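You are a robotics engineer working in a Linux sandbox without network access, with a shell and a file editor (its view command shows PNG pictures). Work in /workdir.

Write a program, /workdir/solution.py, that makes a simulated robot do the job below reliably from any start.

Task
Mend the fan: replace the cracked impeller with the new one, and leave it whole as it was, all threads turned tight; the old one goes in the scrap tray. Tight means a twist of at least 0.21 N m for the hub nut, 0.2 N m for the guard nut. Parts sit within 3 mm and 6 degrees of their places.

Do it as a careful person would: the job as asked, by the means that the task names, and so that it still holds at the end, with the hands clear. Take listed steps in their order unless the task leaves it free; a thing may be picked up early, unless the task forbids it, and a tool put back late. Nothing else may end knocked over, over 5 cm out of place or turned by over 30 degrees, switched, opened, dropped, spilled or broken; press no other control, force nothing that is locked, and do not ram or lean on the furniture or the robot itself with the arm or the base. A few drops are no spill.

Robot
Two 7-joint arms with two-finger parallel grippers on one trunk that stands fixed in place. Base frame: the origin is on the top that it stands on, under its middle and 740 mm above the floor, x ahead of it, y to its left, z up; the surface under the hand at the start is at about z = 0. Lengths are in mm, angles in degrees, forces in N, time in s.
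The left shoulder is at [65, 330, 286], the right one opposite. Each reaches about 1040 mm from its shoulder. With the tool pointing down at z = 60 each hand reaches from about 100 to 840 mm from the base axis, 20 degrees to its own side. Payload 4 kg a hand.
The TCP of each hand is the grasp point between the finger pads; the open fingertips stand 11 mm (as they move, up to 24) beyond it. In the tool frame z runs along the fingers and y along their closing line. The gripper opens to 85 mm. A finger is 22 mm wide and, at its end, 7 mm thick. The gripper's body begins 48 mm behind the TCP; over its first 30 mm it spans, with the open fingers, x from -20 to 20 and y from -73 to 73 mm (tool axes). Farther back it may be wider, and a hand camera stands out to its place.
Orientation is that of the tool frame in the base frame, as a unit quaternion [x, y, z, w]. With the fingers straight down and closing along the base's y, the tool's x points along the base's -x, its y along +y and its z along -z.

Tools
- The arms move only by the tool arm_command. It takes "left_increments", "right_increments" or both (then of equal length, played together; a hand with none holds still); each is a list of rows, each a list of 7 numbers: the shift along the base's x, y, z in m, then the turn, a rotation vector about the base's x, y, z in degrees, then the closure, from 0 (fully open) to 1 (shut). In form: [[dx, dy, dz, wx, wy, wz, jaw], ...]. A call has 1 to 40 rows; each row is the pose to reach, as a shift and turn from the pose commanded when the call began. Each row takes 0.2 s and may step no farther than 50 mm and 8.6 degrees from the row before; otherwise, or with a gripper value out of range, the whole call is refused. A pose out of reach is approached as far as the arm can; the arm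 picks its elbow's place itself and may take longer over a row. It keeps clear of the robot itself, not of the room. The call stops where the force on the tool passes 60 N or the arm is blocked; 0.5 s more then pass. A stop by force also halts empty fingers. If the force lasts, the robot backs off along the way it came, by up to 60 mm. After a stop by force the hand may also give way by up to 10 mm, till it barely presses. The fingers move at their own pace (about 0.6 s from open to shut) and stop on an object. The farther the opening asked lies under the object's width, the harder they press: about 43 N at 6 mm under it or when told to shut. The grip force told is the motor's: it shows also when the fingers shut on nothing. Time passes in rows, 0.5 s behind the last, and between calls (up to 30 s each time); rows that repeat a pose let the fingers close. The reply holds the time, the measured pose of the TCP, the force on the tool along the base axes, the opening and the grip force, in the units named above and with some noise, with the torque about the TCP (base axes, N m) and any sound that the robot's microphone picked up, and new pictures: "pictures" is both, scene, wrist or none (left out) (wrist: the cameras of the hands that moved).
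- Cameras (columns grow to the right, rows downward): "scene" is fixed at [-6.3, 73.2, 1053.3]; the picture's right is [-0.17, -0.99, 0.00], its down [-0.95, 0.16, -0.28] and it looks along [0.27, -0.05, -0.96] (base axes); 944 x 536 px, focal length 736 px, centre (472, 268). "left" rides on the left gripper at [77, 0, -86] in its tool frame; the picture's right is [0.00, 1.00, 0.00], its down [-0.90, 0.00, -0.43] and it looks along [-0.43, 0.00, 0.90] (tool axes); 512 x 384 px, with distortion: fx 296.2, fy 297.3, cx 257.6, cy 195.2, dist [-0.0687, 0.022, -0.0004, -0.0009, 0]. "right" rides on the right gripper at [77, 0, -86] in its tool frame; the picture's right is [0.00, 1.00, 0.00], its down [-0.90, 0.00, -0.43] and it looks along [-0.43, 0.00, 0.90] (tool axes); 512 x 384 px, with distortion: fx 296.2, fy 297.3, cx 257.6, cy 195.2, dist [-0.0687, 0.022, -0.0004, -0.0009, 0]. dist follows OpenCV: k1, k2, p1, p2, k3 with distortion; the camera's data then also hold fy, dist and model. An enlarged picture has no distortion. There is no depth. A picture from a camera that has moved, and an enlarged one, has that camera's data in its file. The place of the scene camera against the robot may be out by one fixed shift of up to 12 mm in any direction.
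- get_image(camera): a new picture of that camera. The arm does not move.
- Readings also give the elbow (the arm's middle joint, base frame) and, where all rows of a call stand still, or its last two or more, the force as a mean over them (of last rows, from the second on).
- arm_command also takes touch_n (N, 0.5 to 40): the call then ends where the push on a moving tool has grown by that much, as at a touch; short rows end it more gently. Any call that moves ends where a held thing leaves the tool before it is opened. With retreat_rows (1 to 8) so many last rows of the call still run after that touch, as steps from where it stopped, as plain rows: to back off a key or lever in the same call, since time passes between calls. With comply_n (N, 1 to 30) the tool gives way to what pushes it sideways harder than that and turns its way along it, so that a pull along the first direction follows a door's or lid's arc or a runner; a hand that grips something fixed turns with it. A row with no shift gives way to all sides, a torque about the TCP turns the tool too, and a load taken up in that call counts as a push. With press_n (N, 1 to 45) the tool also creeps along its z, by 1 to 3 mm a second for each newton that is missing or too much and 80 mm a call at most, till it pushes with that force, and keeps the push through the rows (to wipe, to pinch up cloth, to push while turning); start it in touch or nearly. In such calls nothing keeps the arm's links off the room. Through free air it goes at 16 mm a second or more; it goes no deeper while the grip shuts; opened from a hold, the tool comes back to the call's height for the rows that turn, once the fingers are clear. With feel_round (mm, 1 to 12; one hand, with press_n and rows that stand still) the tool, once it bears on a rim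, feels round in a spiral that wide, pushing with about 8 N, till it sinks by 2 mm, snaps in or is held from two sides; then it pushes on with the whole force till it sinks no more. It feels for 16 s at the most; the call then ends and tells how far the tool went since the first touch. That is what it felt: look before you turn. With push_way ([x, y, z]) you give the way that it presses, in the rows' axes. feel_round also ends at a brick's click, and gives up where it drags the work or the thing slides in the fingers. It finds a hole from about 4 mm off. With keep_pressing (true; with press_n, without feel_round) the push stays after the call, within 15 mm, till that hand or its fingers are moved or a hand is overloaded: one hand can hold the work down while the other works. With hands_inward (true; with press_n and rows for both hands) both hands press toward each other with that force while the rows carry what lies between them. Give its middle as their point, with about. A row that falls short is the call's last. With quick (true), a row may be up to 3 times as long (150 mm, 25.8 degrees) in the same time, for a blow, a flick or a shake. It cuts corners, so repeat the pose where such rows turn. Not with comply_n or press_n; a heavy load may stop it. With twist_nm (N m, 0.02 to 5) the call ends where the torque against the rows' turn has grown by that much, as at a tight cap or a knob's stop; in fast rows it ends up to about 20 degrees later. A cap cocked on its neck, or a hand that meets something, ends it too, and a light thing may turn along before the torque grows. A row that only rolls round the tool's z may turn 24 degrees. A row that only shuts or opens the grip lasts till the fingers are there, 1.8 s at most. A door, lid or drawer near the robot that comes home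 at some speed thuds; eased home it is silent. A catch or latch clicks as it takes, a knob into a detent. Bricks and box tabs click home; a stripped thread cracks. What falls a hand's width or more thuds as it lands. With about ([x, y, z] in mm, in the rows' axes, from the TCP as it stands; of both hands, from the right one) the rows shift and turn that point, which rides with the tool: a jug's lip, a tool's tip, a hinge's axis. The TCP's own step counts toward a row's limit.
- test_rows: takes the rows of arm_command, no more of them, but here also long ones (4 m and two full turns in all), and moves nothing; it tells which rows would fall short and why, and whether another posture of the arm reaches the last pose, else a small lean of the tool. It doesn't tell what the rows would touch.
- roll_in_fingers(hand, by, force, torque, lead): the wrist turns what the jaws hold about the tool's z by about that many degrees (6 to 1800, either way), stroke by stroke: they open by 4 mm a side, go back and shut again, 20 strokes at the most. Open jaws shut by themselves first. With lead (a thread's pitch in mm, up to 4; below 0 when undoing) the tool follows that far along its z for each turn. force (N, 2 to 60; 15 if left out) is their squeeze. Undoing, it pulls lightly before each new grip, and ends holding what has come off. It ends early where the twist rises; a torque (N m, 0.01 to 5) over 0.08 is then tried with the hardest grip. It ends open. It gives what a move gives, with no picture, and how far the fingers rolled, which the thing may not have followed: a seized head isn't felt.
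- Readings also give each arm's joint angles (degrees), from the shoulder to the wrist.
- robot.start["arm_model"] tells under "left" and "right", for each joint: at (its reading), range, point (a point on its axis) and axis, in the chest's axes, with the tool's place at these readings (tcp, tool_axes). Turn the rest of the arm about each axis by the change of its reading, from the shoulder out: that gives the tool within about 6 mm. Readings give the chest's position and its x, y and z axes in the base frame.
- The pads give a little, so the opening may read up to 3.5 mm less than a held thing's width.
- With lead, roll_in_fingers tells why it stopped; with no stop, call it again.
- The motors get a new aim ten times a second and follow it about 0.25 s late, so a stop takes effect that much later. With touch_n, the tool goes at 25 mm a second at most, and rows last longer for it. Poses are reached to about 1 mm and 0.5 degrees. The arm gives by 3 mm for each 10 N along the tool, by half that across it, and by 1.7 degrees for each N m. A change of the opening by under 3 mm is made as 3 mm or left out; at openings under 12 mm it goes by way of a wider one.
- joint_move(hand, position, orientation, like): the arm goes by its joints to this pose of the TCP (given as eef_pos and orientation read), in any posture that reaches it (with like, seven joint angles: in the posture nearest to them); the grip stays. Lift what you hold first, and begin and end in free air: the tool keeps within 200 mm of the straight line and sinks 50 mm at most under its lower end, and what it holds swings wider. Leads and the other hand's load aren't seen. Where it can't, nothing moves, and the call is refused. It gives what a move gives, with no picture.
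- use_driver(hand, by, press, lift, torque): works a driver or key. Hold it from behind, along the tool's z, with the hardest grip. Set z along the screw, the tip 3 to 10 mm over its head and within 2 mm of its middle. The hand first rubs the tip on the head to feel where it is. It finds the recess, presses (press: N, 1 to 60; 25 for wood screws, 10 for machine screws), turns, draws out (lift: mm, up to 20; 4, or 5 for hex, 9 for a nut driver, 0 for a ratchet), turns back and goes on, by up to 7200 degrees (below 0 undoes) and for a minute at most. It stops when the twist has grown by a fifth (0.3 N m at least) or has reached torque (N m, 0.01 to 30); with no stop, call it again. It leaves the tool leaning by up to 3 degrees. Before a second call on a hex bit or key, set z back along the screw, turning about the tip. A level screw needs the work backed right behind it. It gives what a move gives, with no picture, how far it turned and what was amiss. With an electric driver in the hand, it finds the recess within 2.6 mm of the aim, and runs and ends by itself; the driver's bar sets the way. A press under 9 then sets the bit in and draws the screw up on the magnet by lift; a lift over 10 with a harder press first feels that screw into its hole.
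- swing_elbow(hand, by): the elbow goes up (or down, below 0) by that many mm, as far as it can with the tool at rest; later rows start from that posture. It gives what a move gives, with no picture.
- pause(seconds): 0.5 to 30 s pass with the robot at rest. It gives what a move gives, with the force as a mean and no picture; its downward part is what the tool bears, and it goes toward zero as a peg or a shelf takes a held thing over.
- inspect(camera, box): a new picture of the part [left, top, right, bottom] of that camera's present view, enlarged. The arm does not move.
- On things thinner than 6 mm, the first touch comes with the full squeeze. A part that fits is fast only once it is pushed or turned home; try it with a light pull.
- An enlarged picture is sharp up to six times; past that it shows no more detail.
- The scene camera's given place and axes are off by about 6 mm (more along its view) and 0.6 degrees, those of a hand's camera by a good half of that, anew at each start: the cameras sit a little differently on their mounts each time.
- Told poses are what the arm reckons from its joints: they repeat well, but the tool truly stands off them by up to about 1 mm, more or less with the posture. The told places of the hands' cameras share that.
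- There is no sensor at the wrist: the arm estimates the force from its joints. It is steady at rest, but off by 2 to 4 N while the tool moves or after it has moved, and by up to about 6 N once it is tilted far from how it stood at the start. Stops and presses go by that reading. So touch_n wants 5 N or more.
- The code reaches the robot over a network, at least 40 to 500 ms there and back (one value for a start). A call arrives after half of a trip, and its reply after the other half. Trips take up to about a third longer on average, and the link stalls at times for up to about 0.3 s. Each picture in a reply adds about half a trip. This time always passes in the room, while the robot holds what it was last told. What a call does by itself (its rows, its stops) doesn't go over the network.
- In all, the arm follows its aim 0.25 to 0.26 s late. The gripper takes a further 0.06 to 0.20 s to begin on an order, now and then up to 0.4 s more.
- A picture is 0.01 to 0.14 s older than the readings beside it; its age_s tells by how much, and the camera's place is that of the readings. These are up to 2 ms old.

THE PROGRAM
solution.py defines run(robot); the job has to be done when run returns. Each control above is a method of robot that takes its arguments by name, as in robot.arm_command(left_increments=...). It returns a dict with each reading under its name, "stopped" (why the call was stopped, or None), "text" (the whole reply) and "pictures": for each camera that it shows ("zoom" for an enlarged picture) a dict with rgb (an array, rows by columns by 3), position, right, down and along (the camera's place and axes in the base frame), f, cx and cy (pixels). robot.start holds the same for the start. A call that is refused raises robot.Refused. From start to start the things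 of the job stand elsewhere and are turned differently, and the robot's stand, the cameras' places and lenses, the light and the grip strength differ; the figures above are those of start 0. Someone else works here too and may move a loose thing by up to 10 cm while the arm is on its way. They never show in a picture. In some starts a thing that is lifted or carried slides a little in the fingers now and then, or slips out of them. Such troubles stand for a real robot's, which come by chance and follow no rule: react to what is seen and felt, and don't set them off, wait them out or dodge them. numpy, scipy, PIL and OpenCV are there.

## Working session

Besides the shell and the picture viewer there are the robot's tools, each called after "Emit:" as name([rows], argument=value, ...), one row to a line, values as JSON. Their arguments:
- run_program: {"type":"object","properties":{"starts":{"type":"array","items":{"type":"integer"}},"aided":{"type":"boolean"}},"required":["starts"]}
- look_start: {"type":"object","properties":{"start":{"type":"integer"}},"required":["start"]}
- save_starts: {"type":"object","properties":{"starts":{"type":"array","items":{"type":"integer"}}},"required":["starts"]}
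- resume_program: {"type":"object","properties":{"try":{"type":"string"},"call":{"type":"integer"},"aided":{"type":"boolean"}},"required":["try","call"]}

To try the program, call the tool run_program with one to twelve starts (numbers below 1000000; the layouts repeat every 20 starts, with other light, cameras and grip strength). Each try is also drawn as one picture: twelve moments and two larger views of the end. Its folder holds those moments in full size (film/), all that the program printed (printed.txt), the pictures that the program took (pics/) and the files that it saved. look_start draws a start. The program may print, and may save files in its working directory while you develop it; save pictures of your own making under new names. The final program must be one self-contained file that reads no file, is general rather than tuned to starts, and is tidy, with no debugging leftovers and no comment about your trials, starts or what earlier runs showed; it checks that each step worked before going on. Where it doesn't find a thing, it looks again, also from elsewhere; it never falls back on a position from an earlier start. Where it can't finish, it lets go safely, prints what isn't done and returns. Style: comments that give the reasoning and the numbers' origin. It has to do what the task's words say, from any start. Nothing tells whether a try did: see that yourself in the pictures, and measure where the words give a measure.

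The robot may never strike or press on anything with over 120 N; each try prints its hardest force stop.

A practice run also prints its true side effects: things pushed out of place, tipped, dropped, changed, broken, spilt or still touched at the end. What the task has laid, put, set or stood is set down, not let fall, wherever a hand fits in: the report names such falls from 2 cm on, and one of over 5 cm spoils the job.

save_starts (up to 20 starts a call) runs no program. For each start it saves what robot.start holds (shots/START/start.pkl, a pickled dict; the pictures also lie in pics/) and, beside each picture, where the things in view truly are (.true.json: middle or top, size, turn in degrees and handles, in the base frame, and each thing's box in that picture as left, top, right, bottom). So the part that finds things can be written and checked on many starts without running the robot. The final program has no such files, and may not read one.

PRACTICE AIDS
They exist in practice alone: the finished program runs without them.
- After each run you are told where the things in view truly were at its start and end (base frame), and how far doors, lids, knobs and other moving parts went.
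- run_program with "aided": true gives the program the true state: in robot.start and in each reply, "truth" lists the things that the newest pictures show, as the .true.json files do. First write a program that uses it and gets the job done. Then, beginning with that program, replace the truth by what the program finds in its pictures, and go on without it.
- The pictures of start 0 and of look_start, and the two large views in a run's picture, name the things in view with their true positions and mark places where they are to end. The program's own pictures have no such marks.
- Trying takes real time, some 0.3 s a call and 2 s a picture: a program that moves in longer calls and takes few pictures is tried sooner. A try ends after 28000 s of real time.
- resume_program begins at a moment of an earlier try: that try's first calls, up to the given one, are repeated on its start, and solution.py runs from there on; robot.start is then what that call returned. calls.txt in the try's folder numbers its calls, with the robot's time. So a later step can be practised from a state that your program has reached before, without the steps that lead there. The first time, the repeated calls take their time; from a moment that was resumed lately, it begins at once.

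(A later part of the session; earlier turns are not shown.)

Emit:
run_program(starts=[1,4,5,6,7,10,12,13,14,16,19,20], aided=true)

```text
start 1: the program ran to its end; ended at 2838 s after 1433 calls; force stops 2, the hardest at 72 N; side effects: none; picture: runs/016_start1/film.png
truly, at the start (base frame, mm): new impeller middle [262.0, -351.0, 14.0], turned -45.0 degrees; clamp collar middle [325.0, -20.0, 67.0], turned -90.0 degrees; fan guard middle [325.0, -20.0, 111.0], turned -90.0 degrees; hub nut middle [325.0, -20.0, 79.0], turned -90.0 degrees; guard nut middle [325.0, 80.0, 113.0], turned -90.0 degrees; guard nut middle [325.0, -120.0, 113.0], turned -90.0 degrees; cracked impeller middle [325.0, -22.0, 48.0], turned -90.0 degrees; freezer fan leaflet middle [573.0, 2.0, 133.0], turned -85.0 degrees; scrap tray middle [260.0, 261.0, 14.0], turned -96.0 degrees; round punch middle [414.0, 433.0, 21.0], turned -90.0 degrees; square punch middle [476.0, 433.0, 21.0], turned -90.0 degrees; round mould middle [330.0, 418.0, 10.0], turned -78.0 degrees; square punch middle [414.0, 495.0, 21.0], turned -90.0 degrees; round punch middle [476.0, 495.0, 21.0], turned -90.0 degrees
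truly, at the end (base frame, mm): new impeller middle [327.0, -20.0, 48.0], turned -20.0 degrees; clamp collar middle [325.0, -19.0, 67.0], turned -157.0 degrees; fan guard middle [325.0, -20.0, 111.0], turned -90.0 degrees; hub nut middle [325.0, -20.0, 80.0], turned 156.0 degrees; guard nut middle [325.0, 80.0, 113.0], turned -39.0 degrees; guard nut middle [325.0, -120.0, 113.0], turned -97.0 degrees; cracked impeller middle [259.0, 261.0, 18.0], turned -88.0 degrees; freezer fan leaflet middle [573.0, 2.0, 133.0], turned -85.0 degrees; scrap tray middle [260.0, 261.0, 14.0], turned -96.0 degrees; thumb nut middle [245.0, 668.0, 8.0], turned -90.0 degrees; square mould middle [249.0, 573.0, 10.0], turned -84.0 degrees; round mould middle [330.0, 418.0, 10.0], turned -78.0 degrees

start 4: the program ran to its end; ended at 1532 s after 835 calls; force stops 0; side effects: none; picture: runs/016_start4/film.png
truly, at the start (base frame, mm): new impeller middle [194.0, -154.0, 14.0], turned -158.0 degrees; clamp collar middle [325.0, 80.0, 67.0], turned -90.0 degrees; fan guard middle [325.0, 80.0, 111.0], turned -90.0 degrees; hub nut middle [325.0, 80.0, 79.0], turned -90.0 degrees; guard nut middle [325.0, 180.0, 113.0], turned -90.0 degrees; guard nut middle [325.0, -20.0, 113.0], turned -90.0 degrees; cracked impeller middle [325.0, 78.0, 48.0], turned -90.0 degrees; fan scrap top [345.0, 325.0, 4.0], turned -98.0 degrees; freezer fan leaflet middle [590.0, -41.0, 133.0], turned -81.0 degrees; scrap tray middle [345.0, 325.0, 14.0], turned -98.0 degrees; round punch middle [414.0, 533.0, 21.0], turned -90.0 degrees; square punch middle [476.0, 533.0, 21.0], turned -90.0 degrees; round mould middle [330.0, 518.0, 10.0], turned -78.0 degrees; square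 punch middle [414.0, 595.0, 21.0], turned -90.0 degrees; round punch middle [476.0, 595.0, 21.0], turned -90.0 degrees; square mould middle [250.0, 517.0, 10.0], turned -78.0 degrees
truly, at the end (base frame, mm): new impeller middle [326.0, 82.0, 48.0], turned 56.0 degrees; clamp collar middle [325.0, 81.0, 67.0], turned -90.0 degrees; fan guard middle [325.0, 80.0, 111.0], turned -90.0 degrees; hub nut middle [325.0, 80.0, 80.0], turned 159.0 degrees; guard nut middle [325.0, 180.0, 113.0], turned -180.0 degrees; guard nut middle [325.0, -20.0, 113.0], turned -164.0 degrees; cracked impeller middle [344.0, 320.0, 18.0], turned -81.0 degrees; fan scrap top [345.0, 325.0, 4.0], turned -98.0 degrees; scrap tray middle [345.0, 325.0, 14.0], turned -98.0 degrees; freezer fan leaflet middle [590.0, -41.0, 133.0], turned -81.0 degrees; round mould middle [250.0, 595.0, 10.0], turned -99.0 degrees; square mould middle [250.0, 673.0, 10.0], turned -84.0 degrees; round mould middle [330.0, 518.0, 10.0], turned -78.0 degrees

start 5: the program crashed; ended at 1348 s after 733 calls; force stops 0; side effects: fan hub nut is still touched; picture: runs/016_start5/film.png
truly, at the start (base frame, mm): new impeller middle [384.0, -245.0, 14.0], turned 173.0 degrees; clamp collar middle [325.0, -20.0, 67.0], turned -90.0 degrees; fan guard middle [325.0, -20.0, 111.0], turned -90.0 degrees; hub nut middle [325.0, -20.0, 79.0], turned -90.0 degrees; guard nut middle [325.0, 80.0, 113.0], turned -90.0 degrees; guard nut middle [325.0, -120.0, 113.0], turned -90.0 degrees; cracked impeller middle [325.0, -22.0, 48.0], turned -90.0 degrees; fan scrap top [337.0, 254.0, 4.0], turned -97.0 degrees; scrap tray middle [337.0, 254.0, 14.0], turned -97.0 degrees; freezer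 fan leaflet middle [621.0, -61.0, 133.0], turned -91.0 degrees; round punch middle [414.0, 433.0, 21.0], turned -90.0 degrees; square punch middle [476.0, 433.0, 21.0], turned -90.0 degrees; round mould middle [330.0, 418.0, 10.0], turned -78.0 degrees; square mould middle [250.0, 418.0, 10.0], turned -78.0 degrees; square punch middle [414.0, 495.0, 21.0], turned -90.0 degrees; round punch middle [476.0, 495.0, 21.0], turned -90.0 degrees
truly, at the end (base frame, mm): 
Traceback (most recent call last):
  File "solution.py", line 1602, in run
    try: _run(_R(robot))
         ~~~~^^^^^^^^^^^
  File "solution.py", line 1531, in run
    job.mend()
    ~~~~~~~~^^
  File "solution.py", line 1620, in mend
    _mend(job); job.unscrew=lambda:None
    ~~~~~^^^^^
  File "solution.py", line 1589, in w
    try: r=fn(*a,**k)
           ~~^^^^^^^^
  File "solution.py", line 1516, in mend
    if not self.step():
           ~~~~~~~~~^^
  File "solution.py", line 1507, in step
    self.put_on(laid[-1])
    ~~~~~~~~~~~^^^^^^^^^^
  File "solution.py", line 1589, in w
    try: r=fn(*a,**k)
           ~~^^^^^^^^
  File "solution.py", line 1485, in put_on
    if yaw is None or not self.slip_on(yaw) or (kind.tight and not self.screw_on()):
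                                                                   ~~~~~~~~~~~~~^^
  File "solution.py", line 1617, in so
    if r and s.hold.part.kind is HUB_NUT: _audit(s)
                                          ~~~~~~^^^
  File "solution.py", line 1610, in _audit
    hand=job.hand; job.regrip(100); a=_yaw(job); job.stroke(-1,0); b=_yaw(job); job.regrip(0); out=[]
                                      ~~~~^^^^^
  File "solution.py", line 1608, in _yaw
    return min([t for t in job.robot.get_image(camera='right')['truth'] if t['name']==nut.name],key=lambda t:apart(t['centre'],nut.foot))['yaw']
           ~~~^^^^^^^^^^^^^^^^^^^^^^^^^^^^^^^^^^^^^^^^^^^^^^^^^^^^^^^^^^^^^^^^^^^^^^^^^^^^^^^^^^^^^^^^^^^^^^^^^^^^^^^^^^^^^^^^^^^^^^^^^^^
ValueError: min() iterable argument is empty

start 6: the program ran to its end; ended at 1782 s after 1006 calls; force stops 0; side effects: none; picture: runs/016_start6/film.png
truly, at the start (base frame, mm): new impeller middle [199.0, -261.0, 14.0], turned -86.0 degrees; clamp collar middle [325.0, -20.0, 67.0], turned -90.0 degrees; fan guard middle [325.0, -20.0, 111.0], turned -90.0 degrees; hub nut middle [325.0, -20.0, 79.0], turned -90.0 degrees; guard nut middle [325.0, 80.0, 113.0], turned -90.0 degrees; guard nut middle [325.0, -120.0, 113.0], turned -90.0 degrees; cracked impeller middle [325.0, -22.0, 48.0], turned -90.0 degrees; fan scrap top [263.0, 273.0, 4.0], turned -90.0 degrees; freezer fan leaflet middle [579.0, 32.0, 133.0], turned -90.0 degrees; scrap tray middle [263.0, 273.0, 14.0], turned -90.0 degrees; round punch middle [414.0, 433.0, 21.0], turned -90.0 degrees; square punch middle [476.0, 433.0, 21.0], turned -90.0 degrees; round mould middle [330.0, 418.0, 10.0], turned -78.0 degrees
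truly, at the end (base frame, mm): new impeller middle [327.0, -20.0, 48.0], turned -19.0 degrees; clamp collar middle [325.0, -20.0, 67.0], turned -99.0 degrees; fan guard middle [325.0, -21.0, 111.0], turned -90.0 degrees; hub nut middle [325.0, -20.0, 80.0], turned -144.0 degrees; guard nut middle [325.0, 80.0, 113.0], turned -100.0 degrees; guard nut middle [325.0, -120.0, 113.0], turned -154.0 degrees; cracked impeller middle [262.0, 271.0, 18.0], turned -88.0 degrees; fan scrap top [263.0, 273.0, 4.0], turned -90.0 degrees; freezer fan leaflet middle [579.0, 32.0, 133.0], turned -90.0 degrees; scrap tray middle [263.0, 273.0, 14.0], turned -90.0 degrees; thumb nut middle [245.0, 668.0, 8.0], turned -90.0 degrees; square mould middle [250.0, 573.0, 10.0], turned -84.0 degrees; round mould middle [330.0, 418.0, 10.0], turned -78.0 degrees

start 7: the program ran to its end; ended at 1401 s after 713 calls; force stops 0; side effects: none; picture: runs/016_start7/film.png
truly, at the start (base frame, mm): new impeller middle [279.0, -300.0, 14.0], turned 28.0 degrees; clamp collar middle [275.0, 30.0, 67.0], turned -90.0 degrees; fan guard middle [275.0, 30.0, 111.0], turned -90.0 degrees; hub nut middle [275.0, 30.0, 79.0], turned -90.0 degrees; guard nut middle [275.0, 130.0, 113.0], turned -90.0 degrees; guard nut middle [275.0, -70.0, 113.0], turned -90.0 degrees; cracked impeller middle [275.0, 28.0, 48.0], turned -90.0 degrees; fan scrap top [246.0, 304.0, 4.0], turned -99.0 degrees; freezer fan leaflet middle [533.0, 41.0, 133.0], turned -86.0 degrees; scrap tray middle [246.0, 304.0, 14.0], turned -99.0 degrees; round punch middle [364.0, 483.0, 21.0], turned -90.0 degrees; square punch middle [426.0, 483.0, 21.0], turned -90.0 degrees; round mould middle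 [280.0, 468.0, 10.0], turned -78.0 degrees
truly, at the end (base frame, mm): new impeller middle [207.0, -340.0, 14.0], turned 65.0 degrees; clamp collar middle [416.0, -470.0, 5.0], turned -170.0 degrees; fan guard middle [515.0, -370.0, 11.0], turned -94.0 degrees; hub nut middle [354.0, -431.0, 8.0], turned 133.0 degrees; guard nut middle [386.0, -238.0, 8.0], turned 161.0 degrees; guard nut middle [296.0, -170.0, 8.0], turned -160.0 degrees; cracked impeller middle [248.0, 305.0, 18.0], turned 92.0 degrees; fan scrap top [246.0, 304.0, 4.0], turned -99.0 degrees; square mould middle [199.0, 623.0, 10.0], turned -84.0 degrees; round mould middle [199.0, 545.0, 10.0], turned -99.0 degrees; round mould middle [280.0, 623.0, 10.0], turned -84.0 degrees
The fan isn't mended: row 1 steps farther than a row can; nothing moved.
The guard nut is off the fan.
The guard nut is off the fan.
The guard is off the fan.
The hub nut is off the fan.
The collar is off the fan.
The cracked impeller is in the scrap tray.
The new impeller is not where it was.

start 10: the program ran to its end; ended at 3846 s after 2031 calls; force stops 6, the hardest at 64 N; side effects: none; picture: runs/016_start10/film.png
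truly, at the start (base frame, mm): new impeller middle [282.0, -257.0, 14.0], turned 119.0 degrees; clamp collar middle [325.0, -20.0, 67.0], turned -90.0 degrees; fan guard middle [325.0, -20.0, 111.0], turned -90.0 degrees; hub nut middle [325.0, -20.0, 79.0], turned -90.0 degrees; guard nut middle [325.0, 80.0, 113.0], turned -90.0 degrees; guard nut middle [325.0, -120.0, 113.0], turned -90.0 degrees; cracked impeller middle [325.0, -22.0, 48.0], turned -90.0 degrees; fan scrap top [296.0, 241.0, 4.0], turned -86.0 degrees; scrap tray middle [296.0, 241.0, 14.0], turned -86.0 degrees; freezer fan leaflet middle [613.0, -99.0, 133.0], turned -87.0 degrees
truly, at the end (base frame, mm): new impeller middle [323.0, -20.0, 48.0], turned -169.0 degrees; clamp collar middle [326.0, -20.0, 67.0], turned -86.0 degrees; fan guard middle [326.0, -20.0, 111.0], turned -90.0 degrees; hub nut middle [325.0, -20.0, 80.0], turned -28.0 degrees; guard nut middle [325.0, 80.0, 113.0], turned -169.0 degrees; guard nut middle [325.0, -120.0, 113.0], turned -162.0 degrees; cracked impeller middle [294.0, 239.0, 18.0], turned -135.0 degrees; fan scrap top [296.0, 241.0, 4.0], turned -86.0 degrees; scrap tray middle [296.0, 241.0, 14.0], turned -86.0 degrees; freezer fan leaflet middle [613.0, -99.0, 133.0], turned -87.0 degrees; square mould middle [250.0, 573.0, 10.0], turned -84.0 degrees; round mould middle [330.0, 418.0, 10.0], turned -78.0 degrees

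start 12: the program ran to its end; ended at 3057 s after 1649 calls; force stops 0; side effects: none; picture: runs/016_start12/film.png
truly, at the start (base frame, mm): new impeller middle [282.0, -397.0, 14.0], turned -65.0 degrees; clamp collar middle [325.0, -120.0, 67.0], turned -90.0 degrees; fan guard middle [325.0, -120.0, 111.0], turned -90.0 degrees; hub nut middle [325.0, -120.0, 79.0], turned -90.0 degrees; guard nut middle [325.0, -20.0, 113.0], turned -90.0 degrees; guard nut middle [325.0, -220.0, 113.0], turned -90.0 degrees; cracked impeller middle [325.0, -122.0, 48.0], turned -90.0 degrees; fan scrap top [213.0, 131.0, 4.0], turned -72.0 degrees; freezer fan leaflet middle [608.0, -169.0, 133.0], turned -95.0 degrees
truly, at the end (base frame, mm): new impeller middle [327.0, -120.0, 48.0], turned -20.0 degrees; clamp collar middle [325.0, -120.0, 67.0], turned 40.0 degrees; fan guard middle [325.0, -121.0, 111.0], turned -90.0 degrees; hub nut middle [325.0, -120.0, 80.0], turned -65.0 degrees; guard nut middle [325.0, -20.0, 113.0], turned 169.0 degrees; guard nut middle [325.0, -220.0, 113.0], turned 100.0 degrees; cracked impeller middle [213.0, 130.0, 18.0], turned -57.0 degrees; fan scrap top [213.0, 131.0, 4.0], turned -72.0 degrees; scrap tray middle [213.0, 131.0, 14.0], turned -72.0 degrees; freezer fan leaflet middle [608.0, -169.0, 133.0], turned -95.0 degrees; round mould middle [330.0, 318.0, 10.0], turned -78.0 degrees

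start 13: the program ran to its end; ended at 1577 s after 957 calls; force stops 0; side effects: none; picture: runs/016_start13/film.png
truly, at the start (base frame, mm): new impeller middle [67.0, -749.0, 14.0], turned 30.0 degrees; clamp collar middle [275.0, -570.0, 67.0], turned -90.0 degrees; fan guard middle [275.0, -570.0, 111.0], turned -90.0 degrees; hub nut middle [275.0, -570.0, 79.0], turned -90.0 degrees; guard nut middle [275.0, -470.0, 113.0], turned -90.0 degrees; guard nut middle [275.0, -670.0, 113.0], turned -90.0 degrees; cracked impeller middle [275.0, -572.0, 48.0], turned -90.0 degrees; fan scrap top [294.0, -315.0, 4.0], turned -83.0 degrees; square punch middle [426.0, 7.0, 21.0], turned -90.0 degrees; round punch middle [426.0, -55.0, 21.0], turned -90.0 degrees; square punch middle [426.0, -117.0, 21.0], turned -90.0 degrees; round punch middle [364.0, 7.0, 21.0], turned -90.0 degrees; square punch middle [364.0, -55.0, 21.0], turned -90.0 degrees; ravioli press leaflet middle [579.0, 250.0, 133.0], turned -90.0 degrees; round punch middle [364.0, -117.0, 21.0], turned -90.0 degrees; square mould middle [280.0, -55.0, 10.0], turned -99.0 degrees
truly, at the end (base frame, mm): new impeller middle [278.0, -570.0, 48.0], turned -18.0 degrees; clamp collar middle [276.0, -570.0, 67.0], turned -91.0 degrees; fan guard middle [274.0, -570.0, 111.0], turned -90.0 degrees; hub nut middle [275.0, -570.0, 80.0], turned -150.0 degrees; guard nut middle [275.0, -470.0, 113.0], turned -8.0 degrees; guard nut middle [275.0, -670.0, 113.0], turned -165.0 degrees; cracked impeller middle [298.0, -314.0, 18.0], turned -38.0 degrees; fan scrap top [294.0, -315.0, 4.0], turned -83.0 degrees; scrap tray middle [294.0, -315.0, 14.0], turned -83.0 degrees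; freezer fan leaflet middle [543.0, -664.0, 133.0], turned -99.0 degrees; round mould middle [280.0, -132.0, 10.0], turned -78.0 degrees

start 14: the program ran to its end; ended at 1738 s after 868 calls; force stops 0; side effects: none; picture: runs/016_start14/film.png
truly, at the start (base frame, mm): new impeller middle [363.0, -375.0, 14.0], turned 22.0 degrees; clamp collar middle [325.0, -120.0, 67.0], turned -90.0 degrees; fan guard middle [325.0, -120.0, 111.0], turned -90.0 degrees; hub nut middle [325.0, -120.0, 79.0], turned -90.0 degrees; guard nut middle [325.0, -20.0, 113.0], turned -90.0 degrees; guard nut middle [325.0, -220.0, 113.0], turned -90.0 degrees; cracked impeller middle [325.0, -122.0, 48.0], turned -90.0 degrees; fan scrap top [188.0, 146.0, 4.0], turned -67.0 degrees; freezer fan leaflet middle [570.0, -40.0, 133.0], turned -92.0 degrees
truly, at the end (base frame, mm): new impeller middle [324.0, -118.0, 48.0], turned 124.0 degrees; clamp collar middle [325.0, -120.0, 67.0], turned -91.0 degrees; fan guard middle [325.0, -120.0, 111.0], turned -90.0 degrees; hub nut middle [325.0, -120.0, 80.0], turned -164.0 degrees; guard nut middle [325.0, -20.0, 113.0], turned -148.0 degrees; guard nut middle [325.0, -220.0, 113.0], turned 56.0 degrees; cracked impeller middle [188.0, 144.0, 18.0], turned -54.0 degrees; fan scrap top [188.0, 146.0, 4.0], turned -67.0 degrees; freezer fan leaflet middle [570.0, -40.0, 133.0], turned -92.0 degrees; scrap tray middle [188.0, 146.0, 14.0], turned -67.0 degrees; thumb nut middle [245.0, 568.0, 8.0], turned -90.0 degrees; round mould middle [330.0, 318.0, 10.0], turned -78.0 degrees

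start 16: the program ran to its end; ended at 1784 s after 884 calls; force stops 0; side effects: pressed on wall left with the arm or base; picture: runs/016_start16/film.png
truly, at the start (base frame, mm): new impeller middle [292.0, -424.0, 14.0], turned -52.0 degrees; clamp collar middle [325.0, -120.0, 67.0], turned -90.0 degrees; fan guard middle [325.0, -120.0, 111.0], turned -90.0 degrees; hub nut middle [325.0, -120.0, 79.0], turned -90.0 degrees; guard nut middle [325.0, -20.0, 113.0], turned -90.0 degrees; guard nut middle [325.0, -220.0, 113.0], turned -90.0 degrees; cracked impeller middle [325.0, -122.0, 48.0], turned -90.0 degrees; fan scrap top [220.0, 151.0, 4.0], turned -108.0 degrees; freezer fan leaflet middle [599.0, -13.0, 133.0], turned -91.0 degrees
truly, at the end (base frame, mm): new impeller middle [327.0, -120.0, 48.0], turned -18.0 degrees; clamp collar middle [325.0, -120.0, 67.0], turned 130.0 degrees; fan guard middle [325.0, -120.0, 111.0], turned -90.0 degrees; hub nut middle [325.0, -120.0, 80.0], turned -154.0 degrees; guard nut middle [325.0, -20.0, 113.0], turned -175.0 degrees; guard nut middle [325.0, -220.0, 113.0], turned 156.0 degrees; cracked impeller middle [221.0, 147.0, 18.0], turned -57.0 degrees; fan scrap top [220.0, 151.0, 4.0], turned -108.0 degrees; freezer fan leaflet middle [599.0, -13.0, 133.0], turned -91.0 degrees; scrap tray middle [220.0, 151.0, 14.0], turned -108.0 degrees; round mould middle [330.0, 318.0, 10.0], turned -78.0 degrees

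start 19: the program ran to its end; ended at 2412 s after 1340 calls; force stops 0; side effects: pressed on wall left with the arm or base; picture: runs/016_start19/film.png
truly, at the start (base frame, mm): new impeller middle [369.0, -281.0, 14.0], turned 170.0 degrees; clamp collar middle [325.0, -20.0, 67.0], turned -90.0 degrees; fan guard middle [325.0, -20.0, 111.0], turned -90.0 degrees; hub nut middle [325.0, -20.0, 79.0], turned -90.0 degrees; guard nut middle [325.0, 80.0, 113.0], turned -90.0 degrees; guard nut middle [325.0, -120.0, 113.0], turned -90.0 degrees; cracked impeller middle [325.0, -22.0, 48.0], turned -90.0 degrees; fan scrap top [243.0, 247.0, 4.0], turned -93.0 degrees; freezer fan leaflet middle [622.0, -57.0, 133.0], turned -89.0 degrees; scrap tray middle [243.0, 247.0, 14.0], turned -93.0 degrees; round punch middle [414.0, 433.0, 21.0], turned -90.0 degrees; square punch middle [476.0, 433.0, 21.0], turned -90.0 degrees; round mould middle [330.0, 418.0, 10.0], turned -78.0 degrees; square mould middle [250.0, 418.0, 10.0], turned -78.0 degrees; square punch middle [414.0, 495.0, 21.0], turned -90.0 degrees
truly, at the end (base frame, mm): new impeller middle [323.0, -21.0, 48.0], turned -163.0 degrees; clamp collar middle [325.0, -21.0, 67.0], turned -89.0 degrees; fan guard middle [325.0, -20.0, 111.0], turned -90.0 degrees; hub nut middle [325.0, -20.0, 80.0], turned -143.0 degrees; guard nut middle [325.0, 80.0, 113.0], turned 105.0 degrees; guard nut middle [325.0, -120.0, 113.0], turned -172.0 degrees; cracked impeller middle [242.0, 245.0, 18.0], turned -66.0 degrees; fan scrap top [242.0, 247.0, 4.0], turned -93.0 degrees; scrap tray middle [242.0, 247.0, 14.0], turned -93.0 degrees; freezer fan leaflet middle [622.0,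 -57.0, 133.0], turned -89.0 degrees; square mould middle [249.0, 573.0, 10.0], turned -84.0 degrees; round mould middle [330.0, 418.0, 10.0], turned -78.0 degrees

start 20: the program crashed; ended at 1933 s after 921 calls; force stops 0; side effects: none; picture: runs/016_start20/film.png
truly, at the start (base frame, mm): new impeller middle [210.0, -241.0, 14.0], turned 176.0 degrees; clamp collar middle [325.0, 80.0, 67.0], turned -90.0 degrees; fan guard middle [325.0, 80.0, 111.0], turned -90.0 degrees; hub nut middle [325.0, 80.0, 79.0], turned -90.0 degrees; guard nut middle [325.0, 180.0, 113.0], turned -90.0 degrees; guard nut middle [325.0, -20.0, 113.0], turned -90.0 degrees; cracked impeller middle [325.0, 78.0, 48.0], turned -90.0 degrees; fan scrap top [275.0, 341.0, 4.0], turned -101.0 degrees; freezer fan leaflet middle [583.0, 31.0, 133.0], turned -90.0 degrees; scrap tray middle [275.0, 341.0, 14.0], turned -101.0 degrees
truly, at the end (base frame, mm): new impeller middle [210.0, -241.0, 14.0], turned 176.0 degrees; clamp collar middle [346.0, -240.0, 5.0], turned -127.0 degrees; fan guard middle [444.0, -341.0, 11.0], turned -89.0 degrees; hub nut middle [584.0, -401.0, 14.0], turned 46.0 degrees; guard nut middle [348.0, -167.0, 8.0], turned -119.0 degrees; guard nut middle [325.0, -141.0, 8.0], turned -159.0 degrees; cracked impeller middle [275.0, 339.0, 18.0], turned -72.0 degrees; fan scrap top [275.0, 341.0, 4.0], turned -101.0 degrees; round mould middle [249.0, 595.0, 10.0], turned -99.0 degrees; square mould middle [249.0, 673.0, 10.0], turned -84.0 degrees
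^^^^^^^^^^^^^^^^
  File "solution.py", line 1636, in play
    return _play(s,shifts,turns,**o)
  File "solution.py", line 632, in play
    self.reply = self.robot.arm_command(**{f"{self.side}_increments": rows}, **options)
                 ~~~~~~~~~~~~~~~~~~~~~~^^^^^^^^^^^^^^^^^^^^^^^^^^^^^^^^^^^^^^^^^^^^^^^^
  File "solution.py", line 1550, in call
    try: l=fn(**kw)
           ~~^^^^^^
           ~~~~~~~~~~~~^^
Refused: row 1 steps farther than a row can; nothing moved

During handling of the above exception, another exception occurred:

Traceback (most recent call last):
  File "solution.py", line 1602, in run
    try: _run(_R(robot))
         ~~~~^^^^^^^^^^^
  File "solution.py", line 1534, in run
    job.stand_clear()
    ~~~~~~~~~~~~~~~^^
  File "solution.py", line 1589, in w
    try: r=fn(*a,**k)
           ~~^^^^^^^^
  File "solution.py", line 1525, in stand_clear
    self.hand.move(at(self.hand.aim, max(self.hand.aim[2], 300)))
    ~~~~~~~~~~~~~~^^^^^^^^^^^^^^^^^^^^^^^^^^^^^^^^^^^^^^^^^^^^^^^
  File "solution.py", line 662, in move
    return self.follow([(p, self.yaw, self.tilt) for p in np.linspace(self.aim, place, count + 1)[1:]], **options)
           ~~~~~~~~~~~^^^^^^^^^^^^^^^^^^^^^^^^^^^^^^^^^^^^^^^^^^^^^^^^^^^^^^^^^^^^^^^^^^^^^^^^^^^^^^^^^^^^^^^^^^^^
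  File "solution.py", line 654, in follow
    if not self.play([pose[0] - self.aim for pose in batch], turns, **options):
           ~~~~~~~~~^^^^^^^^^^^^^^^^^^^^^^^^^^^^^^^^^^^^^^^^^^^^^^^^^^^^^^^^^^
  File "solution.py", line 1636, in play
    return _play(s,shifts,turns,**o)
  File "solution.py", line 632, in play
    self.reply = self.robot.arm_command(**{f"{self.side}_increments": rows}, **options)
                 ~~~~~~~~~~~~~~~~~~~~~~^^^^^^^^^^^^^^^^^^^^^^^^^^^^^^^^^^^^^^^^^^^^^^^^
  File "solution.py", line 1550, in call
    try: l=fn(**kw)
           ~~^^^^^^
Refused: row 1 steps farther than a row can; nothing moved
```

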